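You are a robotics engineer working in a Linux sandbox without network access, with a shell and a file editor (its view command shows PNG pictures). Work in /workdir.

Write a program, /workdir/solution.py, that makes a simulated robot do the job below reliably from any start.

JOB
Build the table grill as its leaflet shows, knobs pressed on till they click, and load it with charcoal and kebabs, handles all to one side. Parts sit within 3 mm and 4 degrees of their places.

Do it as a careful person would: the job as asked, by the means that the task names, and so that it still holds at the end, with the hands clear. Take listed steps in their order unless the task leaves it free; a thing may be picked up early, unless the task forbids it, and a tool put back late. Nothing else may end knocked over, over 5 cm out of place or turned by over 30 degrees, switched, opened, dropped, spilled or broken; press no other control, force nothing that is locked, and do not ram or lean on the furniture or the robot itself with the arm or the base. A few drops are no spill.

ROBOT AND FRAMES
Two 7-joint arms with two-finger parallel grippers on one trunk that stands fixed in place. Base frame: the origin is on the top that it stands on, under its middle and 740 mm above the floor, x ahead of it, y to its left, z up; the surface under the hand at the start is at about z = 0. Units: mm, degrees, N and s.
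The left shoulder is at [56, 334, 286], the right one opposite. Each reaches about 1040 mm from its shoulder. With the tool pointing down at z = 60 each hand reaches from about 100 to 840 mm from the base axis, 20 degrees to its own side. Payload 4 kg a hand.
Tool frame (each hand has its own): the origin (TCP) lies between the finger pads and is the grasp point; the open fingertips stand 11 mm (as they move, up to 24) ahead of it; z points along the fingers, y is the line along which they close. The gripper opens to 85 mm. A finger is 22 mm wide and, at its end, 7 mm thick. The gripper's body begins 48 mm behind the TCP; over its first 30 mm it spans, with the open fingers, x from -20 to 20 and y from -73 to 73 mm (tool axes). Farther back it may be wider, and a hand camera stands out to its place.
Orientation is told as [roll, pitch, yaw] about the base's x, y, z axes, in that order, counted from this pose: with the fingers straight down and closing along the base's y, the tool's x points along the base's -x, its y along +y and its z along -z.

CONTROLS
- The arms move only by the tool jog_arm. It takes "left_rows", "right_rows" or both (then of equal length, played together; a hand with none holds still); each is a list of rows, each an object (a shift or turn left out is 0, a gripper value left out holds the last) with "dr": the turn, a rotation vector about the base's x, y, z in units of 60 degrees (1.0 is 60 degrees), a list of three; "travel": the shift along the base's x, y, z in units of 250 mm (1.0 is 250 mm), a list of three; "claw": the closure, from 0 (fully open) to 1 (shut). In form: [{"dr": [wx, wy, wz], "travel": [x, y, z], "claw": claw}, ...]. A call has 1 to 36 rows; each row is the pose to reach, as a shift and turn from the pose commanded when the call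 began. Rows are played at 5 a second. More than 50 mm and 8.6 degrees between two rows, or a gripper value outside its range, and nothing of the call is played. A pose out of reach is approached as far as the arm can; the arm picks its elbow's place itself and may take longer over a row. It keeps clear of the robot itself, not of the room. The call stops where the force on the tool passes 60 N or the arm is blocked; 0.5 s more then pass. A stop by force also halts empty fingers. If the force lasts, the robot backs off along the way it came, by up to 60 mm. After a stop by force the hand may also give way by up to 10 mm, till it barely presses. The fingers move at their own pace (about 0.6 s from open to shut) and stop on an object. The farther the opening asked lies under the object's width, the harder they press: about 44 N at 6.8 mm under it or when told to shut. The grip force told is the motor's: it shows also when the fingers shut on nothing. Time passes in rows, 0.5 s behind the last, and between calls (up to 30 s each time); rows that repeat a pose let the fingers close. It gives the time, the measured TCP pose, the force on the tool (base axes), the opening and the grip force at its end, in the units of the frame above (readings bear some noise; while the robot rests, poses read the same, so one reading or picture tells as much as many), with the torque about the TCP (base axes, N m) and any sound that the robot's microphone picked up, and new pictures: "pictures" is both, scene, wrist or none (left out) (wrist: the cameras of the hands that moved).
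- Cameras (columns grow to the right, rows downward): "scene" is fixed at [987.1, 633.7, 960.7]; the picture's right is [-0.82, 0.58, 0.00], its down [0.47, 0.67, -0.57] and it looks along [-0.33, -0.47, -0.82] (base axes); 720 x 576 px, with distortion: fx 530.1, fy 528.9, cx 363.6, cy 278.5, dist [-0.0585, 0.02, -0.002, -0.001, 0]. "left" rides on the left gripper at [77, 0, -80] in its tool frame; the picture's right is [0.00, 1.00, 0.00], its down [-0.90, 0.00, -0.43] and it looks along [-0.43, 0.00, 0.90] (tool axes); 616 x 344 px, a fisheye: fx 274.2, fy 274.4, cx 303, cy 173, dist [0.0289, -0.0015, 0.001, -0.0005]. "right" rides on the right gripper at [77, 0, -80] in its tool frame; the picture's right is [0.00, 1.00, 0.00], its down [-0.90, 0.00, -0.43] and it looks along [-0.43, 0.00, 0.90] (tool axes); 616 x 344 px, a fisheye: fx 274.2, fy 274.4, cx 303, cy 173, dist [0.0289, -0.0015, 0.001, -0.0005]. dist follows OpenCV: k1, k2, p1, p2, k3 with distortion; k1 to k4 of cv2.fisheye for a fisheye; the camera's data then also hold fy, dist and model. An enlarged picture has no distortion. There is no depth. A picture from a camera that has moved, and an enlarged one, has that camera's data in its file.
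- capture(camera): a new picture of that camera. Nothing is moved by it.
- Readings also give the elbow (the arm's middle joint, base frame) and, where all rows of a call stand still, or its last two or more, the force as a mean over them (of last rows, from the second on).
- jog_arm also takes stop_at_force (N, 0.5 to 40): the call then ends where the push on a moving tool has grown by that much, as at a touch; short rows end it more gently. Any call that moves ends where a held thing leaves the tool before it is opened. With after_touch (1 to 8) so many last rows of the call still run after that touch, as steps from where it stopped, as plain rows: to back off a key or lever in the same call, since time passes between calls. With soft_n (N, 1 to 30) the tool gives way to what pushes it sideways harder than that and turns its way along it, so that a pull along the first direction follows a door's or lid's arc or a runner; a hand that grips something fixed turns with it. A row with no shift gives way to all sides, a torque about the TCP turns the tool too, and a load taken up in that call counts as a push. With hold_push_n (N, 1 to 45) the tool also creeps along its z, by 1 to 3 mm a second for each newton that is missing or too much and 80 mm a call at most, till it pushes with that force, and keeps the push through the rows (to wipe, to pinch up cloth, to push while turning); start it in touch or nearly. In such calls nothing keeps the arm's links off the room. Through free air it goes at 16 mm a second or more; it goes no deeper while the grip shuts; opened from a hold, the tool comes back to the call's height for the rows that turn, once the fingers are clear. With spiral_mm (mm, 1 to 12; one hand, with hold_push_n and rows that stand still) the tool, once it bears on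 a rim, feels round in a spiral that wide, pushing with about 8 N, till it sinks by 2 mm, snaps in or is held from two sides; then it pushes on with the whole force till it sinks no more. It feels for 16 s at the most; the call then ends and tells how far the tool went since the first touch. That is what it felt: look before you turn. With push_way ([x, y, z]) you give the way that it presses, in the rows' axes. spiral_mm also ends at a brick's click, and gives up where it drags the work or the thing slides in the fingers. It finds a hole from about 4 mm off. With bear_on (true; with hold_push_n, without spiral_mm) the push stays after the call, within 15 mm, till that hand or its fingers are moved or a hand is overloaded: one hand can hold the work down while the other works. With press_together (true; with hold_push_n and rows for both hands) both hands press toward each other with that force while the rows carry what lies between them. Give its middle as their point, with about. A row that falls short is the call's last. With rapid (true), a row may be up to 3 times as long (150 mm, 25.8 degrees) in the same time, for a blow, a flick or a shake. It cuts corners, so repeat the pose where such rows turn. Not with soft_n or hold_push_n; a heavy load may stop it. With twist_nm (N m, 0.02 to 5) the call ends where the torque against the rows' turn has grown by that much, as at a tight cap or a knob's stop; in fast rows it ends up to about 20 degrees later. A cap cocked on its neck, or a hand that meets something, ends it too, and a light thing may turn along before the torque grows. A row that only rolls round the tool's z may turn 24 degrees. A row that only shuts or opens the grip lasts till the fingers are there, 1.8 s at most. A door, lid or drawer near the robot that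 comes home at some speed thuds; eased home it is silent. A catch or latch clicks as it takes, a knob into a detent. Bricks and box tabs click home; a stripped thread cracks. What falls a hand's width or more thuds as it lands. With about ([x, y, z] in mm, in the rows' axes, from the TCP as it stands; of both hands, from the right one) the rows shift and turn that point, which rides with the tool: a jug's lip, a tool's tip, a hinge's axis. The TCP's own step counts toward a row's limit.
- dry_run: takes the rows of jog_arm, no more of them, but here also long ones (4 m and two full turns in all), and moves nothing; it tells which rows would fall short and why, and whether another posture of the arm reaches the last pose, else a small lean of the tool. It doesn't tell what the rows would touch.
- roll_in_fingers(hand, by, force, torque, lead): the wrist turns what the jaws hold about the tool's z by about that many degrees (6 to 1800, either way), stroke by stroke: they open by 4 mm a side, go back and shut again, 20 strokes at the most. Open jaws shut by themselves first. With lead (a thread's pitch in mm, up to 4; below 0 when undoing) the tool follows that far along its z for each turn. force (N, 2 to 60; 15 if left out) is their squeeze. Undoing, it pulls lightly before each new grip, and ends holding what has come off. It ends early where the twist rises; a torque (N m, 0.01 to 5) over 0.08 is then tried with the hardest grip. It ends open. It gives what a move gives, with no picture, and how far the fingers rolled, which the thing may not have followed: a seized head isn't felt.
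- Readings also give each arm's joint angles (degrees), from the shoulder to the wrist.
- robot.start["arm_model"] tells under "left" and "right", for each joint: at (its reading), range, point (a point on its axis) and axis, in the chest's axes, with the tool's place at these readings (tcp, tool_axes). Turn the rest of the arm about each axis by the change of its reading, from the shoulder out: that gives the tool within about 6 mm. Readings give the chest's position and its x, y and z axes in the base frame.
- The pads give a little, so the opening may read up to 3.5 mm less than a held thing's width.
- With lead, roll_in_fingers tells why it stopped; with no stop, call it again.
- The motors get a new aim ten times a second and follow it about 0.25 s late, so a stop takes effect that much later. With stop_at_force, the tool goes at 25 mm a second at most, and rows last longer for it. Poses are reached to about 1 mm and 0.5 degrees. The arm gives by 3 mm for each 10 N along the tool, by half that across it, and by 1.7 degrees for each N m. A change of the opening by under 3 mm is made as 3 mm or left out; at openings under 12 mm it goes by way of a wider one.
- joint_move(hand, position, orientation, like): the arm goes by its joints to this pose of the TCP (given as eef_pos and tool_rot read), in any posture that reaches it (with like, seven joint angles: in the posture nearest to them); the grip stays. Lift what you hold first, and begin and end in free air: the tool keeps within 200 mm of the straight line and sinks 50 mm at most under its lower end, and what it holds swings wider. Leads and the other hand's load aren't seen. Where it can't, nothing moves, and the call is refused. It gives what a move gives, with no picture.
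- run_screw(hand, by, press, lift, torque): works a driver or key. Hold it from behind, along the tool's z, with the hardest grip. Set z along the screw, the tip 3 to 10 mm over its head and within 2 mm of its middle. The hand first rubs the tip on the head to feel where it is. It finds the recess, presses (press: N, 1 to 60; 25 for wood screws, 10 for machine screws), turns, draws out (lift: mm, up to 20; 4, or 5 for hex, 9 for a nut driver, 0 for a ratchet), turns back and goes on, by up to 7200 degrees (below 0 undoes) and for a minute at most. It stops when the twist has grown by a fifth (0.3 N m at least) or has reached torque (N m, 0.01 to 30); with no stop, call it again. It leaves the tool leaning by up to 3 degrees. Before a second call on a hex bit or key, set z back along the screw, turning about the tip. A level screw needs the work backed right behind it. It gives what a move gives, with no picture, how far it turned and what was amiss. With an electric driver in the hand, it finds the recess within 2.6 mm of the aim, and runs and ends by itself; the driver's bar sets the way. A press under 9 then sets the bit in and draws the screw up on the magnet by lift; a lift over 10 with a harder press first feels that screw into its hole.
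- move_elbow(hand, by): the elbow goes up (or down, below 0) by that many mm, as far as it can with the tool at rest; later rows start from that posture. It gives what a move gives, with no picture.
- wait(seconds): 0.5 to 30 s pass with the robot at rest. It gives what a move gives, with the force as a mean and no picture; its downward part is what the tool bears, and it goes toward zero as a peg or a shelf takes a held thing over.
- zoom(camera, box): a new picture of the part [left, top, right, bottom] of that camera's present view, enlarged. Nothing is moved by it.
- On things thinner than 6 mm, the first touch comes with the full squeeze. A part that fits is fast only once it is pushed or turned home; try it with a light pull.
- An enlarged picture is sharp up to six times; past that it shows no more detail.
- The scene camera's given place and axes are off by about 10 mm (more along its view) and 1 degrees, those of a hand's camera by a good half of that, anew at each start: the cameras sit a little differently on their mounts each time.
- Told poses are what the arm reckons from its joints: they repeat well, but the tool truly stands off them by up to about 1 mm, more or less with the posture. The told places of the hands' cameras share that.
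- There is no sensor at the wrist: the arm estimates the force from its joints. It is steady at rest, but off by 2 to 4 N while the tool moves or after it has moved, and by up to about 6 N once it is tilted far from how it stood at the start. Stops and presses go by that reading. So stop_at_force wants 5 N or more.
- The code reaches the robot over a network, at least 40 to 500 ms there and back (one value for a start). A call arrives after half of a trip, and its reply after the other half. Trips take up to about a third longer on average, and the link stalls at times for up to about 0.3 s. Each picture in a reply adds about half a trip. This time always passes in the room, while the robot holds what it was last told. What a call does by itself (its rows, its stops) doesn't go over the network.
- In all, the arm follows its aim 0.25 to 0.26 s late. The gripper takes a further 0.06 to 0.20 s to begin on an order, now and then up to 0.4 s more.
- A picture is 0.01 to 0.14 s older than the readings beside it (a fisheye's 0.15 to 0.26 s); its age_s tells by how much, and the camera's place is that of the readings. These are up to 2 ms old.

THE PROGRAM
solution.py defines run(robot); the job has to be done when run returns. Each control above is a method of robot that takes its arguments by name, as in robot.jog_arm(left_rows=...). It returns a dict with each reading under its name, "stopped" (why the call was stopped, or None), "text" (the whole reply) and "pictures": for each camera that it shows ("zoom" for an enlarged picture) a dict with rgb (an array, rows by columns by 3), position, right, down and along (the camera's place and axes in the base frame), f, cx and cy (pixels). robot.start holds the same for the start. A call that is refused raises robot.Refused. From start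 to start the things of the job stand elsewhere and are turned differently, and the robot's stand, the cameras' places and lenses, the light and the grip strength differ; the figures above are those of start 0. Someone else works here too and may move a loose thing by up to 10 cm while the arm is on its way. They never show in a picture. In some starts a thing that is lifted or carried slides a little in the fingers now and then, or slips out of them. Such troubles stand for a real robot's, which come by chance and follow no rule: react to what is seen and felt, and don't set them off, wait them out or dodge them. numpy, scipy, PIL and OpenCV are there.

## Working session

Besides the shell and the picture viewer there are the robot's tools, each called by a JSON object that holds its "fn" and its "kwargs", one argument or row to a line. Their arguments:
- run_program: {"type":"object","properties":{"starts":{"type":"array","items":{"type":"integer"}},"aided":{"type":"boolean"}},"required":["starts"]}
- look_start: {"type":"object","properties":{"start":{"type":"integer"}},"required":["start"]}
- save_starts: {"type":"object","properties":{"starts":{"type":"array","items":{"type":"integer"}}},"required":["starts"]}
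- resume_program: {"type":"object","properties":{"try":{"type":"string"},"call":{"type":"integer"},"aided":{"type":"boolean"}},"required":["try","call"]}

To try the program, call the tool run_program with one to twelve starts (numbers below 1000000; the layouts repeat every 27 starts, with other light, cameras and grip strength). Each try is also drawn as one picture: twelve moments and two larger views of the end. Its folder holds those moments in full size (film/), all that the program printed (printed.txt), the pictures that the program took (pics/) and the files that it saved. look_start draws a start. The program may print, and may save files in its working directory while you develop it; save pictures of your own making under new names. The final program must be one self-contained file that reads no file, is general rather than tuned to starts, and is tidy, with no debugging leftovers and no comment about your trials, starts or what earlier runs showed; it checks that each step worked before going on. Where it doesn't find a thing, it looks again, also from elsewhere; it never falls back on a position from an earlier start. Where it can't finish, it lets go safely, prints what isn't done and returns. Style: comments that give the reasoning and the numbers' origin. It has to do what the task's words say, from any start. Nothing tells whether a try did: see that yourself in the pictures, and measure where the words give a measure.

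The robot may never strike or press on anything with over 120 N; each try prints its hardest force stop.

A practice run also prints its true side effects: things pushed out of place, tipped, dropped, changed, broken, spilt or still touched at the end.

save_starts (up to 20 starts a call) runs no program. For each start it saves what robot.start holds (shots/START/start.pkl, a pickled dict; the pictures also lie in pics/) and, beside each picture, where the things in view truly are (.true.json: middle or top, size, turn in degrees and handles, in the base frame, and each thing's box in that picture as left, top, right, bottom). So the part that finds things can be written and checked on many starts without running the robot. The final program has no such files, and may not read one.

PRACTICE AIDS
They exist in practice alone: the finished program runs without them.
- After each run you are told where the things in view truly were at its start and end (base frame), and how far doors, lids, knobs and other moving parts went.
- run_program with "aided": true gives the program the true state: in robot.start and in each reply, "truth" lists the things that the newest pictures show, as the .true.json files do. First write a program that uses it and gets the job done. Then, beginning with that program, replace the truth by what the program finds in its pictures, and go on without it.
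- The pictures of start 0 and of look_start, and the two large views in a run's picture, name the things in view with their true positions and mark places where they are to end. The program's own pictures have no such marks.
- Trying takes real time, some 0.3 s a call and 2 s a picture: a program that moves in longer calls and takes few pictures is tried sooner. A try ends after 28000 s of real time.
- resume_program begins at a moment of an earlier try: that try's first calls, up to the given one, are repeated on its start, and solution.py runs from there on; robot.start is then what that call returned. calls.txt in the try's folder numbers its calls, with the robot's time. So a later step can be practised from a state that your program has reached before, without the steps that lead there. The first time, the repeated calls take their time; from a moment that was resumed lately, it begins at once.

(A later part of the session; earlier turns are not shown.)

{"fn": "run_program", "kwargs": {
  "starts": [73,74,75,76,77,78],
  "aided": true
}}

```text
start 73: the program ran to its end; ended at 1562 s after 627 calls; force stops 0; side effects: none; picture: runs/035_start73/film.png
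truly, at the start (base frame, mm): black grill frame middle [481.0, 75.0, 60.0], turned -104.0 degrees; steel ash pan middle [782.0, -239.0, 10.0], turned 89.0 degrees; iron coal grate middle [433.0, 362.0, 13.0], turned 91.0 degrees; long grill wall middle [578.0, -248.0, 55.0], turned 88.0 degrees; short grill wall middle [662.0, -252.0, 55.0], turned 88.0 degrees; long grill wall middle [536.0, -247.0, 55.0], turned 88.0 degrees; short grill wall middle [620.0, -250.0, 55.0], turned 88.0 degrees; charcoal briquette middle [663.0, -49.0, 14.0], turned 70.0 degrees; charcoal briquette middle [814.0, 100.0, 14.0], turned -36.0 degrees; charcoal briquette middle [738.0, 100.0, 14.0], turned -83.0 degrees; charcoal briquette middle [684.0, 221.0, 14.0], turned 79.0 degrees; charcoal briquette middle [785.0, 177.0, 14.0], turned 67.0 degrees; seekh kebab middle [693.0, 316.0, 16.0], turned 88.0 degrees; seekh kebab middle [695.0, 372.0, 16.0], turned 88.0 degrees; seekh kebab middle [697.0, 428.0, 16.0], turned 88.0 degrees; seekh kebab middle [699.0, 484.0, 16.0], turned 88.0 degrees
truly, at the end (base frame, mm): black grill frame middle [481.0, 75.0, 60.0], turned -104.0 degrees; steel ash pan middle [481.0, 75.0, 28.0], turned -104.0 degrees; iron coal grate middle [481.0, 75.0, 45.0], turned -104.0 degrees; long grill wall middle [545.0, 60.0, 63.0], turned -104.0 degrees; short grill wall middle [451.0, -45.0, 63.0], turned 166.0 degrees; long grill wall middle [419.0, 91.0, 63.0], turned -104.0 degrees; short grill wall middle [512.0, 197.0, 63.0], turned 166.0 degrees; charcoal briquette middle [461.0, -6.0, 56.0], turned 76.0 degrees; charcoal briquette middle [492.0, 116.0, 56.0], turned -104.0 degrees; charcoal briquette middle [483.0, 76.0, 56.0], turned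 -104.0 degrees; charcoal briquette middle [472.0, 35.0, 56.0], turned 76.0 degrees; charcoal briquette middle [503.0, 157.0, 56.0], turned 76.0 degrees; seekh kebab middle [483.0, -2.0, 98.0], turned 76.0 degrees; seekh kebab middle [519.0, 144.0, 98.0], turned 75.0 degrees; seekh kebab middle [506.0, 95.0, 98.0], turned 76.0 degrees; seekh kebab middle [495.0, 47.0, 98.0], turned 75.0 degrees
Trouble: the right arm was stopped in row 7: INJECTED drop
Trouble: the left arm was stopped in row 7: INJECTED drop
Trouble: the right arm was stopped in row 3: INJECTED drop
Trouble: the left arm was stopped in row 6: INJECTED drop
Trouble: the left arm was stopped in row 3: INJECTED drop
Trouble: the left arm was stopped in row 4: INJECTED drop
The grill is built and loaded.
real 2097 s, cpu 243 s, 627 calls

start 74: the program ran to its end; ended at 1363 s after 595 calls; force stops 0; side effects: none; picture: runs/035_start74/film.png
truly, at the start (base frame, mm): black grill frame middle [550.0, 80.0, 60.0], turned 90.0 degrees; steel ash pan middle [717.0, -277.0, 10.0], turned 88.0 degrees; iron coal grate middle [365.0, 427.0, 13.0], turned -166.0 degrees; long grill wall middle [526.0, -210.0, 55.0], turned 83.0 degrees; short grill wall middle [610.0, -221.0, 55.0], turned 83.0 degrees; long grill wall middle [485.0, -205.0, 55.0], turned 83.0 degrees; short grill wall middle [568.0, -215.0, 55.0], turned 83.0 degrees; charcoal briquette middle [802.0, -159.0, 14.0], turned -175.0 degrees; charcoal briquette middle [727.0, -87.0, 14.0], turned 46.0 degrees; charcoal briquette middle [783.0, 64.0, 14.0], turned -164.0 degrees; charcoal briquette middle [801.0, 221.0, 14.0], turned 104.0 degrees; charcoal briquette middle [472.0, 267.0, 14.0], turned -35.0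 degrees; seekh kebab middle [667.0, 332.0, 16.0], turned 81.0 degrees; seekh kebab middle [676.0, 388.0, 16.0], turned 81.0 degrees; seekh kebab middle [685.0, 443.0, 16.0], turned 81.0 degrees; seekh kebab middle [693.0, 498.0, 16.0], turned 81.0 degrees
truly, at the end (base frame, mm): black grill frame middle [550.0, 80.0, 60.0], turned 90.0 degrees; steel ash pan middle [550.0, 80.0, 28.0], turned -90.0 degrees; iron coal grate middle [550.0, 81.0, 45.0], turned 90.0 degrees; long grill wall middle [486.0, 81.0, 63.0], turned -90.0 degrees; short grill wall middle [551.0, 206.0, 63.0], turned 0.0 degrees; long grill wall middle [615.0, 80.0, 63.0], turned 90.0 degrees; short grill wall middle [551.0, -44.0, 63.0], turned -180.0 degrees; charcoal briquette middle [802.0, -159.0, 14.0], turned -175.0 degrees; charcoal briquette middle [729.0, -84.0, 14.0], turned 45.0 degrees; charcoal briquette middle [783.0, 64.0, 14.0], turned -164.0 degrees; charcoal briquette middle [801.0, 221.0, 14.0], turned 104.0 degrees; charcoal briquette middle [472.0, 267.0, 14.0], turned -35.0 degrees; seekh kebab middle [667.0, 332.0, 16.0], turned 81.0 degrees; seekh kebab middle [676.0, 388.0, 16.0], turned 81.0 degrees; seekh kebab middle [685.0, 443.0, 16.0], turned 81.0 degrees; seekh kebab middle [693.0, 498.0, 16.0], turned 81.0 degrees
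Trouble: the right arm was stopped in row 8: INJECTED drop
Trouble: the left arm was stopped in row 3: INJECTED drop
Trouble: the left arm was stopped in row 3: INJECTED drop
Trouble: no hand can bring a knob to its place
Trouble: the right arm was stopped in row 6: INJECTED drop
Trouble: the left arm was out of reach
Trouble: the left arm was out of reach
Trouble: the left arm was out of reach
Trouble: the left arm was out of reach
Trouble: the left arm was out of reach
Trouble: the left arm was out of reach
Not done: 2 x knob, 5 x briquette, 4 x kebab
real 1784 s, cpu 219 s, 595 calls

start 75: the program ran to its end; ended at 1242 s after 454 calls; force stops 0; side effects: none; picture: runs/035_start75/film.png
truly, at the start (base frame, mm): black grill frame middle [542.0, 57.0, 60.0], turned 91.0 degrees; steel ash pan middle [671.0, -263.0, 10.0], turned 88.0 degrees; iron coal grate middle [344.0, 423.0, 13.0], turned -179.0 degrees; long grill wall middle [458.0, -248.0, 55.0], turned 87.0 degrees; short grill wall middle [542.0, -253.0, 55.0], turned 87.0 degrees; long grill wall middle [416.0, -246.0, 55.0], turned 87.0 degrees; short grill wall middle [500.0, -251.0, 55.0], turned 87.0 degrees; charcoal briquette middle [738.0, -81.0, 14.0], turned -14.0 degrees; charcoal briquette middle [787.0, 1.0, 14.0], turned 168.0 degrees; charcoal briquette middle [673.0, 208.0, 14.0], turned -31.0 degrees; charcoal briquette middle [717.0, -6.0, 14.0], turned 169.0 degrees; charcoal briquette middle [766.0, 241.0, 14.0], turned 78.0 degrees; seekh kebab middle [687.0, 338.0, 16.0], turned 96.0 degrees; seekh kebab middle [681.0, 394.0, 16.0], turned 96.0 degrees; seekh kebab middle [675.0, 450.0, 16.0], turned 96.0 degrees; seekh kebab middle [669.0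, 505.0, 16.0], turned 96.0 degrees
truly, at the end (base frame, mm): black grill frame middle [542.0, 57.0, 60.0], turned 91.0 degrees; steel ash pan middle [542.0, 56.0, 28.0], turned 91.0 degrees; iron coal grate middle [344.0, 425.0, 13.0], turned -178.0 degrees; long grill wall middle [458.0, -248.0, 55.0], turned 87.0 degrees; short grill wall middle [542.0, -253.0, 55.0], turned 87.0 degrees; long grill wall middle [416.0, -246.0, 55.0], turned 87.0 degrees; short grill wall middle [500.0, -251.0, 55.0], turned 87.0 degrees; charcoal briquette middle [738.0, -81.0, 14.0], turned -14.0 degrees; charcoal briquette middle [787.0, 1.0, 14.0], turned 168.0 degrees; charcoal briquette middle [673.0, 208.0, 14.0], turned -31.0 degrees; charcoal briquette middle [717.0, -6.0, 14.0], turned 169.0 degrees; charcoal briquette middle [766.0, 241.0, 14.0], turned 78.0 degrees; seekh kebab middle [687.0, 338.0, 16.0], turned 96.0 degrees; seekh kebab middle [681.0, 394.0, 16.0], turned 96.0 degrees; seekh kebab middle [675.0, 450.0, 16.0], turned 96.0 degrees; seekh kebab middle [669.0, 505.0, 16.0], turned 96.0 degrees
Trouble: the right arm was stopped in row 5: INJECTED drop
Trouble: the right arm was stopped in row 5 (right hand): the held thing left the tool
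Trouble: the left arm was stopped in row 3: INJECTED drop
Trouble: the left arm was out of reach
Trouble: the left arm was out of reach
Trouble: the left arm was out of reach
Trouble: the left arm was out of reach
Trouble: the left arm was out of reach
Trouble: the left arm was out of reach
Trouble: the left arm was out of reach
Trouble: the left arm was out of reach
Trouble: the left arm was out of reach
Not done: 1 x grate, 2 x long wall, 2 x short wall, 4 x knob, 5 x briquette, 4 x kebab
real 1431 s, cpu 188 s, 454 calls

start 76: the program ran to its end; ended at 1341 s after 567 calls; force stops 0; side effects: none; picture: runs/035_start76/film.png
truly, at the start (base frame, mm): black grill frame middle [587.0, 97.0, 60.0], turned 91.0 degrees; steel ash pan middle [780.0, -248.0, 10.0], turned 81.0 degrees; iron coal grate middle [425.0, 404.0, 13.0], turned 178.0 degrees; long grill wall middle [548.0, -254.0, 55.0], turned 62.0 degrees; short grill wall middle [622.0, -293.0, 55.0], turned 62.0 degrees; long grill wall middle [511.0, -234.0, 55.0], turned 62.0 degrees; short grill wall middle [585.0, -273.0, 55.0], turned 62.0 degrees; charcoal briquette middle [576.0, -94.0, 14.0], turned -82.0 degrees; charcoal briquette middle [816.0, -14.0, 14.0], turned 121.0 degrees; charcoal briquette middle [840.0, 61.0, 14.0], turned 110.0 degrees; charcoal briquette middle [746.0, 222.0, 14.0], turned 133.0 degrees; charcoal briquette middle [735.0, 42.0, 14.0], turned 39.0 degrees; seekh kebab middle [755.0, 309.0, 16.0], turned 88.0 degrees; seekh kebab middle [757.0, 365.0, 16.0], turned 88.0 degrees; seekh kebab middle [758.0, 421.0, 16.0], turned 88.0 degrees; seekh kebab middle [760.0, 477.0, 16.0], turned 88.0 degrees
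truly, at the end (base frame, mm): black grill frame middle [587.0, 97.0, 60.0], turned 91.0 degrees; steel ash pan middle [587.0, 98.0, 28.0], turned 91.0 degrees; iron coal grate middle [427.0, 405.0, 13.0], turned -179.0 degrees; long grill wall middle [548.0, -254.0, 55.0], turned 62.0 degrees; short grill wall middle [622.0, -293.0, 55.0], turned 62.0 degrees; long grill wall middle [511.0, -234.0, 55.0], turned 62.0 degrees; short grill wall middle [585.0, -273.0, 55.0], turned 62.0 degrees; charcoal briquette middle [576.0, -94.0, 14.0], turned -82.0 degrees; charcoal briquette middle [816.0, -14.0, 14.0], turned 121.0 degrees; charcoal briquette middle [840.0, 61.0, 14.0], turned 110.0 degrees; charcoal briquette middle [746.0, 222.0, 14.0], turned 133.0 degrees; charcoal briquette middle [735.0, 42.0, 14.0], turned 39.0 degrees; seekh kebab middle [755.0, 309.0, 16.0], turned 88.0 degrees; seekh kebab middle [757.0, 365.0, 16.0], turned 88.0 degrees; seekh kebab middle [758.0, 421.0, 16.0], turned 88.0 degrees; seekh kebab middle [760.0, 477.0, 16.0], turned 88.0 degrees
Trouble: the right arm was stopped in row 3: INJECTED drop
Trouble: the left arm was stopped in row 4: INJECTED drop
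Trouble: a grate isn't to be seen
Trouble: a grate isn't to be seen
Trouble: a grate isn't to be seen
Trouble: a grate isn't to be seen
Trouble: a grate isn't to be seen
Trouble: a grate isn't to be seen
Trouble: a grate isn't to be seen
Trouble: a grate isn't to be seen
Trouble: a grate isn't to be seen
Not done: 1 x grate, 2 x long wall, 2 x short wall, 4 x knob, 5 x briquette, 4 x kebab
real 1568 s, cpu 211 s, 567 calls

start 77: the program ran to its end; ended at 1643 s after 719 calls; force stops 0; side effects: none; picture: runs/035_start77/film.png
truly, at the start (base frame, mm): black grill frame middle [508.0, 102.0, 60.0], turned -180.0 degrees; steel ash pan middle [765.0, -236.0, 10.0], turned 96.0 degrees; iron coal grate middle [435.0, 457.0, 13.0], turned 50.0 degrees; long grill wall middle [485.0, -214.0, 55.0], turned 63.0 degrees; short grill wall middle [560.0, -253.0, 55.0], turned 63.0 degrees; long grill wall middle [448.0, -195.0, 55.0], turned 63.0 degrees; short grill wall middle [522.0, -233.0, 55.0], turned 63.0 degrees; charcoal briquette middle [798.0, 201.0, 14.0], turned 91.0 degrees; charcoal briquette middle [653.0, -46.0, 14.0], turned -9.0 degrees; charcoal briquette middle [707.0, 75.0, 14.0], turned -75.0 degrees; charcoal briquette middle [793.0, -60.0, 14.0], turned 3.0 degrees; charcoal briquette middle [692.0, 205.0, 14.0], turned 153.0 degrees; seekh kebab middle [709.0, 326.0, 16.0], turned 93.0 degrees; seekh kebab middle [706.0, 381.0, 16.0], turned 93.0 degrees; seekh kebab middle [703.0, 437.0, 16.0], turned 93.0 degrees; seekh kebab middle [699.0, 493.0, 16.0], turned 93.0 degrees
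truly, at the end (base frame, mm): black grill frame middle [508.0, 102.0, 60.0], turned -180.0 degrees; steel ash pan middle [695.0, -146.0, 26.0], turned 117.0 degrees; iron coal grate middle [510.0, 101.0, 31.0], turned 0.0 degrees; long grill wall middle [485.0, -214.0, 55.0], turned 63.0 degrees; short grill wall middle [560.0, -253.0, 55.0], turned 63.0 degrees; long grill wall middle [448.0, -195.0, 55.0], turned 63.0 degrees; short grill wall middle [522.0, -233.0, 55.0], turned 63.0 degrees; charcoal briquette middle [798.0, 201.0, 14.0], turned 91.0 degrees; charcoal briquette middle [644.0, -40.0, 14.0], turned -8.0 degrees; charcoal briquette middle [707.0, 75.0, 14.0], turned -75.0 degrees; charcoal briquette middle [793.0, -60.0, 14.0], turned 3.0 degrees; charcoal briquette middle [692.0, 205.0, 14.0], turned 153.0 degrees; seekh kebab middle [709.0, 326.0, 16.0], turned 93.0 degrees; seekh kebab middle [706.0, 381.0, 16.0], turned 93.0 degrees; seekh kebab middle [703.0, 437.0, 16.0], turned 93.0 degrees; seekh kebab middle [699.0, 493.0, 16.0], turned 93.0 degrees
Trouble: the right arm was stopped in row 8: INJECTED drop
Trouble: a grate isn't where it was
Trouble: a grate isn't to be seen
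Trouble: a grate isn't to be seen
Trouble: a grate isn't to be seen
Trouble: a grate isn't to be seen
Trouble: a grate isn't to be seen
Trouble: a grate isn't to be seen
Trouble: a grate isn't to be seen
Trouble: a grate isn't to be seen
Trouble: a grate isn't to be seen
Not done: 1 x grate, 2 x long wall, 2 x short wall, 4 x knob, 5 x briquette, 4 x kebab
real 2043 s, cpu 274 s, 719 calls

start 78: the program ran to its end; ended at 2939 s after 1136 calls; force stops 0; side effects: none; picture: runs/035_start78/film.png
truly, at the start (base frame, mm): black grill frame middle [457.0, 104.0, 60.0], turned -94.0 degrees; steel ash pan middle [769.0, -213.0, 10.0], turned 92.0 degrees; iron coal grate middle [449.0, 429.0, 13.0], turned 107.0 degrees; long grill wall middle [578.0, -257.0, 55.0], turned 101.0 degrees; short grill wall middle [661.0, -242.0, 55.0], turned 101.0 degrees; long grill wall middle [537.0, -265.0, 55.0], turned 101.0 degrees; short grill wall middle [620.0, -250.0, 55.0], turned 101.0 degrees; charcoal briquette middle [660.0, -83.0, 14.0], turned -120.0 degrees; charcoal briquette middle [755.0, -44.0, 14.0], turned 105.0 degrees; charcoal briquette middle [688.0, 97.0, 14.0], turned 82.0 degrees; charcoal briquette middle [777.0, 43.0, 14.0], turned 90.0 degrees; charcoal briquette middle [703.0, 188.0, 14.0], turned 98.0 degrees; seekh kebab middle [684.0, 316.0, 16.0], turned 86.0 degrees; seekh kebab middle [688.0, 372.0, 16.0], turned 86.0 degrees; seekh kebab middle [692.0, 428.0, 16.0], turned 86.0 degrees; seekh kebab middle [696.0, 484.0, 16.0], turned 86.0 degrees
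truly, at the end (base frame, mm): black grill frame middle [457.0, 104.0, 60.0], turned -94.0 degrees; steel ash pan middle [458.0, 103.0, 28.0], turned -94.0 degrees; iron coal grate middle [458.0, 102.0, 45.0], turned -94.0 degrees; long grill wall middle [522.0, 100.0, 63.0], turned -94.0 degrees; short grill wall middle [449.0, -20.0, 63.0], turned 176.0 degrees; long grill wall middle [393.0, 109.0, 63.0], turned -94.0 degrees; short grill wall middle [465.0, 229.0, 63.0], turned -4.0 degrees; charcoal briquette middle [458.0, 104.0, 56.0], turned -93.0 degrees; charcoal briquette middle [455.0, 62.0, 56.0], turned 86.0 degrees; charcoal briquette middle [463.0, 189.0, 56.0], turned 86.0 degrees; charcoal briquette middle [452.0, 20.0, 56.0], turned -94.0 degrees; charcoal briquette middle [460.0, 147.0, 56.0], turned -94.0 degrees; seekh kebab middle [682.0, 318.0, 16.0], turned 85.0 degrees; seekh kebab middle [481.0, 177.0, 98.0], turned 86.0 degrees; seekh kebab middle [700.0, 423.0, 16.0], turned 87.0 degrees; seekh kebab middle [696.0, 484.0, 16.0], turned 86.0 degrees
Trouble: the right arm was stopped in row 4: INJECTED drop
Trouble: the left arm was stopped in row 3: INJECTED drop
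Trouble: the right arm was stopped in row 7: INJECTED drop
Trouble: the left arm was stopped in row 3: INJECTED drop
Trouble: the left arm was stopped in row 7 (left hand): the held thing left the tool
Trouble: the fingers met something over a knob
Trouble: the fingers met something over a knob
Trouble: the left arm was stopped in row 8: INJECTED drop
Trouble: the left arm was out of reach
Trouble: the left arm was stopped in row 4: INJECTED drop
Trouble: the left arm was out of reach
Trouble: the left arm was out of reach
Trouble: the left arm was out of reach
Trouble: the left arm was out of reach
Trouble: the left arm was out of reach
Trouble: the left arm was out of reach
Trouble: the left arm was out of reach
Trouble: the left arm was out of reach
Not done: 3 x kebab
real 3456 s, cpu 390 s, 1136 calls
```

```bash
cd /workdir; cat tt.py; cat lg.sh; for r in 74 75; do echo == $r; grep -n "out of reach" runs/035_start$r/dev.log | head -4 | cut -c1-200; done; ./lg.sh 035_start75 140 260 190 | tail -50
```

```text
# tt.py RUN name from to : truth of a thing, call by call
import sys,pickle,numpy as np
run,name,a,b=sys.argv[1],sys.argv[2],int(sys.argv[3]),int(sys.argv[4]);last=None
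with open(f'runs/{run}/trace.pkl','rb') as h:
    for n in range(b+1):
        nm,kw,r=pickle.load(h)
        if n>=a:
            t=[(*map(int,t['centre']),int(t['yaw'] or 0),t.get('tilt')) for t in r.get('truth',[]) if name in t['name']]
            side='left' if 'left_rows' in kw else 'right' if 'right_rows' in kw else None
            if t!=last or 'stop_at_force' in kw: print(n,nm[:4],t,side and (r[side+'_eef_pos'],r[side+'_tool_rot']) or '')
            last=t
#!/bin/bash
# lg.sh RUN FROM TO : compact log
awk -v a=$2 -v b=$3 '$1>=a && $1<=b' runs/$1/dev.log | grep -v "picked;\|play . {}\|find [lskbgp]" | sed 's/stop=stopped in row/STOP/; s/ (.* hand): the force on the tool changed by as mu.*  err/ err/; s/  */ /g' | cut -c1-${4:-190}
== 74
216:403    play l {} stop=out of reach  err [5.6 -5.0 -1.4] F [-0.2 -0.8 1.7] M [2.6 0.5 -1.2] gap 42.4 G 0
217:403 TROUBLE in drive the left arm was out of reach 1.00/42 0.97
231:445    play l {} stop=out of reach  err [-41.0 -9.1 29.6] F [-1.6 -0.4 1.8] M [1.0 0.1 -0.2] gap 41.6 G 0
232:445 TROUBLE in drive the left arm was out of reach 0.40/42 0.55/42 0.76/42 0.45
== 75
81:183    play l {} stop=out of reach  err [13.7 -0.4 0.1] F [-0.4 -1.6 0.4] M [2.9 1.6 2.2] gap 84.8 G 0
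82:183 TROUBLE in drive the left arm was out of reach 0.42/125 0.65/144 0.53/144 0.65/144 0.71
91:218    play l {} stop=out of reach  err [9.3 0.2 0.6] F [-0.1 -0.8 0.1] M [-0.5 2.7 -0.8] gap 84.8 G 0
92:218 TROUBLE in drive the left arm was out of reach 0.14/136 0.67/123 0.68/162 0.94/140 0.56
143 measure SEATED [0.1 -0.0 0.3 -0.0 -0.0 -0.0] TRUE [-1.0 0.0 0.0] (meas [-0.1 0.0 0.3]) tilt 0 frame [-0.5 -0.4 0.5 0.1] 1.00/116 0.89/412 0.98/124 0.90/589 
143 PICK grate left [344.5 422.3 0.0 | 1.7 0.0] lean 6 / 6 w 3 cpu 70
146 locate 1.9 [0.6 1.2 -0.3] 0.96/98 across 0.69
147 play l [9.0] err [1.2 0.7 0.3] F [-0.7 -0.2 0.2] M [0.3 1.7 0.6] gap 22.4 G 0
148 locate 0.4 [0.0 0.2 -0.1] 1.00/77 across 1.00
149 to [0.0 0.0 32.0 | 180.0 0.0]
151 TROUBLE in drive the left arm was stopped in row 3: INJECTED drop 1.00/77 1.00
156 drive missed [-2.6 1.2 -0.4]
158 drive missed [0.4 -2.7 0.0]
162 drive missed [1.7 2.0 0.2]
166 swing right [193.0 -276.0 681.1] -> [193.9 -240.0 675.0] fault 118 -> 0
174 frame again [0.0 -0.0 -0.0 0.0 -0.0 -0.0] 0.88
174 suggest grate 0 0.83[343.5 425.0 1.7] 0.68[363.5 425.6 1.7]
174 suggest grate 15 0.33[363.8 402.8 2.4] 0.30[322.5 402.3 0.3]
178 drive missed [-2.0 -1.0 -1.6]
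182 swing left [344.1 294.9 594.1] -> [319.0 465.1 589.1] fault 192 -> 135
183 TROUBLE in drive the left arm was out of reach 0.42/125 0.65/144 0.53/144 0.65/144 0.71
187 swing left [-15.8 185.1 673.2] -> [115.0 150.9 663.1] fault 86 -> 73
192 swing left [183.8 501.0 650.0] -> [175.1 466.0 667.1] fault 35 -> 0
197 drive missed [1.3 2.6 0.8]
209 frame again [0.0 0.0 -0.0 0.0 -0.0 0.0] 0.88
209 suggest grate 0 0.85[344.7 424.8 1.8] 0.68[364.3 425.4 1.7]
209 suggest grate 15 0.54[355.9 414.8 1.9] 0.46[382.3 415.7 2.0]
213 drive missed [-1.8 -2.6 -1.5]
217 swing left [327.8 362.2 608.0] -> [321.9 515.0 558.9] fault 143 -> 128
218 TROUBLE in drive the left arm was out of reach 0.14/136 0.67/123 0.68/162 0.94/140 0.56
221 swing left [129.0 153.9 662.0] -> [129.0 153.9 662.0] fault 82 -> 82
225 swing left [165.1 521.0 646.1] -> [154.1 441.9 680.1] fault 48 -> 0
231 swing left [362.0 280.1 575.1] -> [349.1 239.1 578.2] fault 59 -> 0
234 drive missed [-1.3 -2.6 -0.6]
244 frame again [-0.0 0.0 -0.0 0.0 -0.0 -0.0] 0.89
244 suggest grate 0 0.83[344.4 424.5 2.0] 0.69[364.4 425.2 2.1]
244 suggest grate 15 0.34[528.6 56.4 89.9] 0.29[357.2 417.6 7.9]
252 swing left [327.9 376.1 606.9] -> [325.0 528.1 545.9] fault 143 -> 125
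253 TROUBLE in drive the left arm was out of reach 0.70/117 0.97/121 0.62/144 0.52/144 0.60
256 swing left [107.0 154.0 665.1] -> [107.0 154.0 665.1] fault 79 -> 79
```

```bash
cd /workdir; ./lg.sh 035_start77 40 200 200 | head -60; echo; ./lg.sh 035_start76 95 200 200 | head -40
```

```text
 48 calibrated [507.6 102.2 -0.0 | 0.2 0.0] ['[-0.8 -0.7 0.0]', '[0.8 0.7 0.0]']
 50 leaflet ['[355.0 80.3 0.0 | -0.2 0.0]']
 50 suggest long wall 0 0.67[447.5 -195.1 63.1] 0.63[484.6 -214.5 63.1] 0.31[550.0 -180.3 62.8]
 50 suggest short wall 0 0.70[559.3 -251.8 63.1] 0.68[522.3 -233.5 63.2] 0.37[503.0 -184.5 64.6]
 50 suggest grate 0 0.78[434.8 457.2 49.2] 0.47[764.3 -234.1 96.5]
 50 suggest pan 0 0.78[765.2 -236.7 96.4] 0.49[713.4 384.2 1.0]
 50 suggest kebab 0 0.75[680.5 492.6 3.2] 0.75[690.3 324.9 3.4] 0.74[687.1 380.8 3.3] 0.74[683.8 436.8 3.2] 0.58[680.6 492.7 -177.1]
 50 suggest briquette 0 0.80[652.7 -45.1 80.5] 0.77[692.3 205.6 63.5] 0.76[707.8 75.6 14.5] 0.73[793.1 -59.5 93.3] 0.64[797.7 201.9 0.7] 0.62[797.4 201.9 0.7]
 50 suggest knob 0 0.75[534.1 272.8 0.0] 0.74[507.4 -44.5 30.0] 0.74[777.7 151.4 60.0] 0.74[777.5 35.4 60.0]
 50 PICK pan right [765.2 -236.7 0.0 | 96.4 0.0] lean 6 / 6 w 1.6 cpu 39
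 52 locate 1.2 [1.2 0.1 0.0] 0.96/102 across 1.00
 53 play r [9.0] err [0.1 0.4 0.4] F [1.6 1.6 0.2] M [-0.6 3.6 2.8] gap 21.9 G 0
 54 locate 0.9 [-0.8 -0.1 -0.1] 0.85/92 across 1.00
 55 to [0.0 0.0 18.0 | 180.0 0.0]
 56 ~ steel ash pan [695.0 -146.0 26.0 117.0 8.0]
 56 ~ charcoal briquette [644.0 -40.0 14.0 -8.0 0.0]
 57 TROUBLE in drive the right arm was stopped in row 8: INJECTED drop 0.85/92 1.00
 79 frame again [0.0 0.0 0.0 0.0 0.0 -0.0] 0.91
 79 is_there True leaflet [355.0 80.3 0.0 | -0.2 0.0] 0.69 0.76 tone None
 79 is_there False briquette [652.7 -45.1 0.0 | 80.5 0.0] 0.36 0.40 tone 0.81
 79 suggest pan 0 0.59[446.7 462.5 49.7] 0.57[436.6 450.4 49.5]
 79 suggest pan 15 0.73[444.2 459.3 49.7] 0.50[695.4 -145.7 116.0]
 87 swing left [341.8 442.2 577.0] -> [306.1 465.1 599.9] fault 73 -> 0
 90 weak tone pan 0.30
 90 inspect True pan [444.2 459.3 15.0 | 49.7 0.0] -> [435.3 457.5 6.1 | 49.2 0.2] 1.00/125 0.98/129 1.00/132 across 0.90 tone 0.30 merit 691 clear True cpu 54
 90 suggest briquette 0 0.50[368.5 406.2 141.0] 0.49[477.6 533.6 139.4]
 90 suggest briquette 20 0.44[515.0 510.7 139.1] 0.43[400.4 379.4 149.7]
 90 suggest briquette 45 0.46[429.9 401.0 139.8] 0.45[516.1 501.7 139.6]
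 90 suggest briquette 70 0.49[451.5 420.0 139.4] 0.36[518.4 487.5 136.1]
 99 inspect True briquette [368.5 406.2 0.0 | 141.0 0.0] -> [373.5 393.8 -6.0 | 139.7 18.7] 0.73/48 0.83/48 0.83/47 across 0.43 tone 0.83 merit 208 clear False cpu 62
108 inspect True briquette [477.6 533.6 0.0 | 139.4 0.0] -> [480.4 522.0 -9.3 | 139.5 30.8] 0.82/44 0.89/44 0.72/50 across 0.44 tone 0.64 merit 200 clear False cpu 64
117 inspect False briquette [451.5 420.0 70.0 | 139.4 0.0] -> [441.9 443.0 50.6 | 139.4 2.3] 0.77/102 0.33/102 0.80/102 across 0.44 tone 0.89 merit 132 clear True cpu 66
117 PICK pan left [435.3 457.5 6.1 | -130.8 0.2] lean 6 / 6 w 1.6 cpu 67
119 locate 2.4 [1.2 -0.8 0.5] 0.98/122 across 0.98
120 play l [9.0] err [-0.4 0.2 0.3] F [0.4 -0.5 0.3] M [-0.6 -0.5 -0.5] gap 22.8 G 0
121 locate 0.2 [-0.1 0.2 -0.0] 0.97/158 across 0.93
122 to [0.0 0.0 18.0 | 180.0 0.0]
123 ~ iron coal grate [508.0 101.0 136.0 0.0 2.0]
125 measure in hand [0.2 -0.1 1.1 -1.3 0.2 -0.3] F [0.8 -1.4 -4.7] frame [0.2 0.2 1.0 0.0] 0.98/112 0.93/214 1.00/136 0.87/648 
127 ~ iron coal grate [510.0 102.0 31.0 0.0 0.0]
127 play l [9.0] STOP 35 err [1.2 0.1 5.2] F [-0.8 0.1 -1.5] M [-3.2 -2.6 1.2] gap 3.2 G 26
128 play l [9.0] STOP 4 err [1.4 -0.2 5.2] F [-0.4 -1.0 -1.7] M [-2.4 -1.2 -0.4] gap 3.2 G 27
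129 ~ iron coal grate [508.0 102.0 140.0 0.0 1.0]
131 measure in hand [-1.0 -0.0 0.8 -0.0 0.1 -0.0] F [0.0 -1.1 -4.7] frame [-0.8 -0.2 -0.5 -0.1] 0.89/111 0.95/204 1.00/137 0.86/686 
133 play l [9.0] STOP 35 err [0.2 -0.9 5.1] F [0.8 -0.6 -2.2] M [-2.1 0.3 -0.9] gap 3.2 G 27
134 play l [9.0] STOP 4 err [0.2 -1.0 5.1] F [-0.3 -0.3 -2.0] M [-2.1 -2.8 -0.4] gap 3.2 G 26
137 measure in hand [-2.0 0.5 0.1 0.2 0.0 0.1] F [0.1 1.5 -4.2] frame [-0.3 -0.6 0.0 -0.0] 0.97/111 0.94/211 1.00/137 0.87/687 
139 play l [9.0] STOP 35 err [0.6 -0.7 5.2] F [0.4 -0.5 -2.1] M [-2.4 -0.4 -1.1] gap 3.2 G 27
140 play l [9.0] STOP 4 err [0.5 -0.7 5.2] F [0.2 0.1 -1.8] M [-2.8 -1.6 -1.1] gap 3.2 G 27
141 ~ iron coal grate [511.0 102.0 140.0 0.0 1.0]
143 measure in hand [0.3 0.2 0.6 0.2 0.4 0.0] F [0.2 -1.5 -4.7] frame [0.1 0.7 -0.3 0.1] 0.96/111 0.93/214 1.00/137 0.87/685 
144 ~ iron coal grate [511.0 103.0 135.0 0.0 1.0]
145 play l [9.0] STOP 35 err [-0.1 -0.9 4.8] F [0.1 1.3 -2.7] M [-4.8 -0.3 0.2] gap 3.2 G 27
149 measure SEATED [0.6 1.5 3.0 -1.2 0.1 -0.1] frame [0.4 -0.1 0.2 -0.0] 1.00/175 0.98/465 1.00/137 0.82/704 
149 PICK grate left [434.8 457.2 0.0 | 49.2 0.0] lean 6 / 6 w 3 cpu 70
151 TROUBLE in locate a grate isn't where it was 0.07/103 0.08
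172 frame again [-0.0 0.0 0.0 -0.0 -0.0 0.0] 0.91
172 suggest grate 0 0.50[520.8 103.1 0.4] 0.50[532.2 103.2 0.3]
172 suggest grate 15 0.60[510.0 101.9 0.0] 0.55[535.2 101.9 0.1]
182 inspect True grate [510.0 101.9 15.0 | 0.0 0.0] -> [509.8 101.6 17.8 | -0.1 0.3] 0.94/144 0.99/137 0.99/144 across 0.93 tone 0.99 merit 778 clear False cpu 84

 95 locate 0.7 [0.3 -0.4 0.1] 0.96/97 across 1.00
 96 play r [9.0] err [-0.6 0.4 -0.5] F [-0.3 1.7 -3.2] M [-2.9 -0.2 1.4] gap 22.0 G 0
 97 locate 1.8 [-0.0 -1.7 -0.1] 0.98/139 across 1.00
 98 to [0.0 0.0 18.0 | 0.0 0.0]
 99 ~ steel ash pan [586.0 98.0 142.0 91.0 1.0]
101 measure in hand [0.8 0.4 -0.2 -0.4 0.2 -0.0] F [-0.8 0.6 -2.2] frame [-0.4 -0.4 0.1 -0.0] 0.94/90 0.92/103 0.99/135 0.89/644 
102 ~ steel ash pan [587.0 97.0 137.0 91.0 0.0]
103 ~ steel ash pan [587.0 98.0 28.0 91.0 0.0]
103 play r [9.0] err [-0.1 0.1 0.3] F [0.7 0.4 -0.4] M [-1.5 0.3 2.6] gap 2.8 G 31
107 measure SEATED [-0.1 0.9 -0.6 -0.0 0.0 -0.1] TRUE [1.0 -0.0 0.0] (meas [-0.1 0.9 -0.6]) tilt 0 frame [0.6 0.0 -0.7 0.0] 1.00/119 0.85/418 1.00/137 0.90/723 
107 PICK grate left [423.4 403.0 0.0 | -2.1 0.0] lean 6 / 6 w 3 cpu 54
110 locate 1.3 [0.9 0.7 -0.1] 0.99/90 across 0.91
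111 play l [9.0] err [-0.1 0.2 0.4] F [-0.4 -0.3 0.3] M [1.0 -1.7 0.4] gap 22.0 G 0
112 locate 0.0 [0.0 -0.0 -0.0] 1.00/126 across 1.00
113 to [0.0 0.0 32.0 | 0.0 0.0]
114 ~ iron coal grate [427.0 405.0 13.0 -179.0 0.0]
115 TROUBLE in drive the left arm was stopped in row 4: INJECTED drop 1.00/126 1.00
121 swing left [208.9 212.9 661.9] -> [173.0 280.0 687.9] fault 62 -> 0
138 frame again [0.0 0.0 -0.0 -0.0 0.0 -0.0] 0.89
138 is_there True leaflet [398.1 217.5 0.0 | -1.7 0.0] 0.67 0.68 tone 0.84
138 weak tone short wall 0.40
138 suggest grate 0 0.60[423.9 405.4 1.0] 0.48[444.4 405.9 1.0]
138 suggest grate 15 0.35[432.7 409.8 1.1] 0.31[604.1 97.1 90.9]
146 swing left [333.1 394.0 599.0] -> [271.2 438.9 632.9] fault 80 -> 0
149 inspect True grate [423.9 405.4 0.0 | 1.0 0.0] -> [425.7 405.5 -0.1 | 1.0 0.2] 0.99/107 1.00/111 1.00/111 across 1.00 tone 1.00 merit 652 clear False cpu 68
158 inspect True grate [444.4 405.9 0.0 | 1.0 0.0] -> [425.6 405.6 0.1 | 1.0 0.1] 1.00/111 1.00/111 0.84/103 across 1.00 tone 1.00 merit 613 clear False cpu 70
167 inspect True grate [437.8 419.1 51.4 | 0.0 153.5] -> [419.1 407.1 54.7 | 1.0 168.0] 1.00/56 1.00/52 0.96/54 across 0.92 tone 1.00 merit 158 clear False cpu 71
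167 TROUBLE in advance a grate isn't to be seen 0.96/53 1.00/52 0.93/56 0.78
182 swing right [195.0 -279.1 681.1] -> [194.9 -238.1 673.0] fault 133 -> 0
190 frame again [0.0 0.0 0.0 0.0 0.0 -0.0] 0.91
190 is_there True leaflet [398.1 217.5 0.0 | -1.7 0.0] 0.65 0.70 tone 1.00
190 suggest grate 0 0.66[423.5 404.7 1.1] 0.49[347.3 403.8 -179.3]
190 suggest grate 15 0.32[438.3 395.9 179.2] 0.22[459.4 397.1 1.2]
199 inspect True grate [423.5 404.7 0.0 | 1.1 0.0] -> [425.8 405.6 -0.1 | 1.0 0.2] 0.99/107 1.00/111 1.00/111 across 1.00 tone 1.00 merit 652 clear False cpu 84
```

```bash
cd /workdir; ./lg.sh 035_start74 205 600 150 | grep -v "suggest\|drive missed\|frame again\|is_there" | head -70; echo; ./lg.sh 035_start78 700 1140 150 | grep -v "suggest\|drive missed\|frame again\|is_there\|play l \[\|measure\|locate" | head -50
```

```text
206 measure SEATED [0.6 -0.0 0.4 -0.3 -0.1 0.1] TRUE [1.0 -1.0 0.0] (meas [0.2 -0.6 0.4]) tilt 0 frame [0.4 -0.0 1.0 0.0] 1.00/80 0.86/258 1.00/58 0.9
206 PICK short wall right [568.6 -215.4 10.0 | 82.5 0.0] lean 0 / 0 w 3 cpu 78
209 locate 2.3 [0.1 1.9 0.4] 1.00/98 across 1.00
210 play r [9.0] err [1.0 -0.6 -0.1] F [0.1 0.6 1.5] M [-0.2 -1.0 -0.3] gap 22.0 G 0
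211 locate 0.3 [0.2 -0.3 0.0] 1.00/138 across 1.00
212 to [-125.0 0.0 18.0 | 90.0 0.0]
213 ~ short grill wall [551.0 -45.0 177.0 180.0 0.0]
215 measure in hand [0.6 -0.2 -0.1 -0.1 -0.9 -0.1] F [-0.1 1.9 2.4] frame [0.2 -0.3 -0.2 -0.0] 1.00/104 0.87/251 0.94/108 0.91/502 
216 ~ short grill wall [551.0 -43.0 172.0 180.0 1.0]
217 ~ short grill wall [551.0 -44.0 63.0 180.0 0.0]
217 play r [9.0] err [0.5 -0.2 1.4] F [-0.7 -0.9 3.5] M [0.7 0.9 2.5] gap 2.8 G 26
221 measure SEATED [-0.2 -0.7 0.4 0.1 -0.0 0.1] TRUE [1.0 -1.0 0.0] (meas [0.7 -0.3 0.4]) tilt 0 frame [-0.8 0.1 -0.2 0.0] 1.00/105 0.86/267 1.00/42 0
221 PICK knob left [714.4 30.1 0.0 | 180.0 0.0] lean 12 / 12 w 25 cpu 88
223 swing left [120.0 282.8 700.1] -> [120.0 282.8 700.1] fault 30 -> 30
225 locate 1.3 [1.0 0.8 0.0] 0.85/40 across 0.83
226 play l [9.0] err [-0.2 -0.3 -0.1] F [-1.2 -0.8 2.0] M [2.1 -0.4 1.3] gap 42.0 G 0
227 locate 0.2 [-0.2 -0.1 0.0] 1.00/40 across 1.00
228 to [125.0 -65.0 109.0 | -30.0 0.0]
230 TROUBLE in drive the left arm was stopped in row 3: INJECTED drop 1.00/40 1.00
234 swing left [333.9 72.9 475.9] -> [347.0 128.9 518.9] fault 117 -> 0
238 swing left [238.9 204.9 646.0] -> [280.0 149.0 595.9] fault 239 -> 100
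244 swing left [335.1 150.9 548.9] -> [334.9 177.0 566.0] fault 56 -> 4
257 weak tone knob 0.35
266 inspect True knob [649.3 -54.6 0.0 | 0.0 0.0] -> [649.0 -55.5 0.5 | 0.0 0.6] 1.00/40 1.00/42 1.00/42 across 0.97 tone 1.00 merit 238 clear True cp
266 PICK knob left [673.2 181.0 0.0 | -150.0 0.0] lean 6 / 6 w 25 cpu 104
269 locate 1.4 [1.1 0.8 -0.0] 1.00/40 across 0.98
270 play l [9.0] err [-0.0 0.3 -0.6] F [-1.8 -0.1 2.8] M [0.9 -4.4 0.8] gap 42.4 G 0
271 locate 0.2 [-0.2 0.1 -0.0] 1.00/42 across 0.91
272 to [125.0 -65.0 109.0 | 150.0 0.0]
274 swing left [393.9 144.9 463.0] -> [389.1 197.0 512.0] fault 84 -> 0
277 measure in hand [0.1 0.2 -0.3 -0.2 1.1 -0.0] F [-1.8 -0.7 -0.5] frame [0.1 -0.0 -0.2 -0.0] 1.00/27 0.83/178 0.87/346 
279 ~ short grill wall [551.0 -44.0 63.0 -180.0 0.0]
279 play l [9.0] err [0.4 -0.2 2.4] F [-2.6 1.1 4.8] M [-0.5 -1.7 1.5] gap 23.2 G 31
284 play l [9.0] STOP 1 err [0.1 0.5 7.3] F [-1.1 -1.2 2.5] M [3.3 -2.5 0.3] gap 0.0 G 25
285 play l [35, [0, 0, -1], 3] snap err [-0.6 0.1 -1.9] F [-5.1 -0.5 34.3] M [4.8 -3.0 -0.5] gap 0.0 G 21
286 PICK knob left [421.8 147.4 0.0 | 60.0 0.0] lean 12 / 12 w 25 cpu 110
288 locate 0.8 [-0.1 -0.7 0.0] 0.97/40 across 1.00
289 play l [9.0] err [0.3 0.3 0.1] F [-1.4 0.3 1.6] M [0.4 -0.7 -1.2] gap 42.4 G 0
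290 locate 0.1 [-0.1 -0.1 0.0] 1.00/42 across 0.92
291 to [-125.0 -65.0 109.0 | -60.0 0.0]
294 measure in hand [0.1 0.3 -0.3 -0.3 -0.2 -0.1] F [-0.9 0.4 1.4] frame [0.5 -0.2 0.2 -0.0] 1.00/42 0.97/86 0.93/27 0.90/375 
296 play l [9.0] err [0.2 -0.5 2.6] F [-0.7 0.4 4.7] M [0.3 0.6 -0.8] gap 24.8 G 31
301 play l [9.0] STOP 1 err [-0.5 0.0 7.9] F [-0.6 -0.4 0.1] M [0.9 -1.1 0.3] gap 0.0 G 25
302 play l [35, [0, 0, -1], 3] snap err [0.8 0.0 -1.5] F [-1.9 0.6 33.5] M [3.1 2.5 1.3] gap 0.0 G 21
303 TROUBLE in advance no hand can bring a knob to its place 1.00/42 0.97/86 0.93/27 0.90/375 0.89
313 swing left [309.0 113.1 546.9] -> [305.0 167.9 588.1] fault 105 -> 0
335 inspect True knob [671.4 -38.2 0.0 | 30.0 0.0] -> [665.8 -32.2 12.4 | -135.4 90.0] 1.00/40 1.00/42 1.00/38 across 0.97 tone 1.00 merit 207 clear T
335 PICK knob right [649.0 -55.5 0.5 | 0.0 0.6] lean 6 / 6 w 25 cpu 123
338 locate 0.3 [-0.3 -0.0 0.0] 0.90/20 across 0.91
339 play r [9.0] err [-0.5 -0.3 -0.2] F [1.0 1.1 3.3] M [-0.8 2.5 1.5] gap 42.4 G 0
340 locate 0.4 [0.4 0.0 0.0] 1.00/24 across 0.97
341 to [125.0 65.0 109.0 | 150.0 0.0]
343 TROUBLE in drive the right arm was stopped in row 6: INJECTED drop 1.00/24 0.97
350 swing left [211.0 221.0 664.1] -> [200.0 240.1 673.0] fault 46 -> 26
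356 swing left [352.1 132.9 516.1] -> [346.0 153.9 539.9] fault 25 -> 0
378 inspect True knob [603.2 -110.4 0.0 | 30.0 0.0] -> [603.1 -110.5 18.6 | -150.0 179.9] 1.00/40 1.00/40 1.00/42 across 0.99 tone 0.99 merit 216 clea
378 PICK knob right [665.8 -32.2 12.4 | -135.4 90.0] lean 6 / 84 w 25 cpu 158
380 locate 7.2 [0.1 -4.3 0.0] 1.00/42 across 1.00
381 locate 0.7 [-0.0 0.5 0.0] 1.00/42 across 1.00
382 play r [9.0] err [0.1 -0.2 0.9] F [0.2 -1.2 4.9] M [1.7 0.9 -0.2] gap 42.4 G 0
383 locate 0.3 [-0.0 0.0 -0.0] 1.00/42 across 0.86
384 down at [407.8 107.8 12.5 | -81.0 90.0]
386 play r [9.0] err [-0.3 0.5 1.3] F [-0.7 1.5 3.9] M [-2.9 0.0 0.6] gap 23.2 G 31
388 PICK knob left [407.8 107.8 12.5 | -81.0 90.0] lean 0 / 90 w 25 cpu 180
391 locate 0.5 [0.0 0.1 -0.0] 1.00/42 across 1.00
392 play l [9.0] err [0.1 0.3 0.5] F [-0.4 0.2 0.9] M [0.0 0.1 2.0] gap 41.6 G 0
393 locate 0.2 [0.0 -0.1 -0.0] 1.00/42 across 0.97
394 down at [472.9 489.4 12.5 | 138.1 90.0]
396 swing left [179.1 120.1 630.9] -> [200.2 160.0 645.1] fault 165 -> 121
398 play l [9.0] err [-0.5 -0.1 1.4] F [-2.2 -0.5 5.2] M [1.3 -2.9 -0.3] gap 23.2 G 31

700 swing left [411.2 373.2 513.9] -> [394.9 360.0 539.0] fault 74 -> 30
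715 swing left [76.1 472.1 681.8] -> [89.1 361.0 705.1] fault 67 -> 3
720 swing left [297.1 416.9 623.0] -> [348.1 496.8 544.0] fault 254 -> 140
725 swing left [459.1 350.9 417.1] -> [458.3 350.0 421.0] fault 269 -> 255
728 inspect True kebab [678.6 426.8 4.0 | -3.4 0.0] -> [678.7 424.6 5.7 | -3.5 10.0] 0.98/180 0.94/179 0.99/180 across 0.97 tone 0.87 merit 511 clear 
728 PICK kebab left [664.6 317.1 4.0 | -4.2 0.0] lean 6 / 6 w 14 cpu 281
730 swing left [204.1 678.0 474.0] -> [224.1 564.0 595.1] fault 139 -> 1
735 to [-75.0 0.0 86.0 | -90.0 0.0]
736 ~ seekh kebab [684.0 315.0 177.0 86.0 0.0]
737 swing left [428.0 396.8 479.9] -> [448.9 424.0 416.0] fault 285 -> 157
738 ~ seekh kebab [487.0 50.0 175.0 86.0 1.0]
738 TROUBLE in drive the left arm was out of reach 0.98/81 0.93
738 down at [663.0 317.3 4.0 | -4.5 0.0]
740 swing left [432.1 348.1 481.7] -> [432.1 348.1 481.7] fault 122 -> 122
741 ~ seekh kebab [683.0 317.0 75.0 86.0 1.0]
748 swing left [444.1 425.9 429.0] -> [424.0 387.1 490.8] fault 108 -> 0
752 swing left [196.1 420.9 673.9] -> [199.0 394.9 678.2] fault 35 -> 10
755 swing left [356.9 513.0 521.0] -> [356.9 513.0 521.0] fault 31 -> 31
761 swing left [268.3 388.2 648.2] -> [253.1 366.0 658.0] fault 168 -> 79
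774 swing left [95.0 549.0 644.0] -> [77.8 452.0 688.0] fault 86 -> 20
779 swing left [331.9 364.9 605.8] -> [361.1 397.1 571.9] fault 74 -> 73
783 swing left [419.8 364.1 501.1] -> [419.8 364.1 501.1] fault 27 -> 27
787 inspect True kebab [664.1 317.1 4.0 | -4.4 0.0] -> [663.8 317.2 5.6 | -4.3 0.4] 0.97/180 0.99/180 0.99/180 across 0.98 tone 0.88 merit 522 clear T
787 PICK kebab left [663.8 317.2 5.6 | -4.3 0.4] lean 6 / 6 w 14 cpu 297
792 to [-75.0 0.0 86.0 | -90.0 0.0]
794 swing left [427.0 396.9 480.9] -> [439.1 416.0 446.1] fault 294 -> 170
795 ~ seekh kebab [490.0 53.0 175.0 86.0 1.0]
795 TROUBLE in drive the left arm was out of reach 0.98/83 0.96
795 down at [662.4 317.8 5.6 | -4.7 0.4]
797 swing left [431.8 347.8 482.1] -> [431.8 347.8 482.1] fault 122 -> 122
805 swing left [444.0 422.0 431.2] -> [425.2 378.1 490.1] fault 240 -> 40
809 swing left [169.0 519.0 645.9] -> [161.0 483.2 665.1] fault 45 -> 5
813 swing left [345.0 442.0 574.9] -> [379.8 514.1 488.0] fault 245 -> 60
817 swing left [420.9 355.0 502.3] -> [407.2 345.0 524.1] fault 84 -> 83
821 swing left [249.8 382.0 658.0] -> [214.2 335.0 678.1] fault 281 -> 55
830 swing right [302.1 -120.8 559.9] -> [306.9 -153.9 578.1] fault 39 -> 0
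836 swing left [105.1 571.2 628.1] -> [79.8 402.0 699.9] fault 110 -> 9
841 swing left [326.0 354.8 611.1] -> [355.8 388.9 580.0] fault 85 -> 62
845 swing left [417.8 363.1 506.0] -> [417.8 363.1 506.0] fault 30 -> 30
849 inspect True kebab [664.0 318.2 4.0 | -4.7 0.0] -> [663.8 317.8 5.4 | -4.6 0.5] 0.98/180 1.00/180 0.99/180 across 0.99 tone 0.90 merit 530 clear T
849 PICK kebab left [663.8 317.8 5.4 | -4.6 0.5] lean 6 / 6 w 14 cpu 313
854 to [-75.0 0.0 86.0 | -90.0 0.0]
856 ~ seekh kebab [683.0 318.0 176.0 85.0 0.0]
856 swing left [428.0 393.9 481.0] -> [450.8 422.1 412.0] fault 306 -> 163
857 TROUBLE in drive the left arm was out of reach 0.99/83 1.00
857 down at [662.4 318.4 5.4 | -4.9 0.5]
859 swing left [438.9 349.2 468.1] -> [437.0 347.8 472.0] fault 134 -> 131
867 swing left [446.1 424.0 424.8] -> [425.8 387.1 486.1] fault 214 -> 7
873 swing left [352.9 419.1 575.0] -> [375.1 476.9 523.0] fault 242 -> 24
877 swing left [382.1 360.8 556.0] -> [363.1 339.8 578.0] fault 207 -> 176
```

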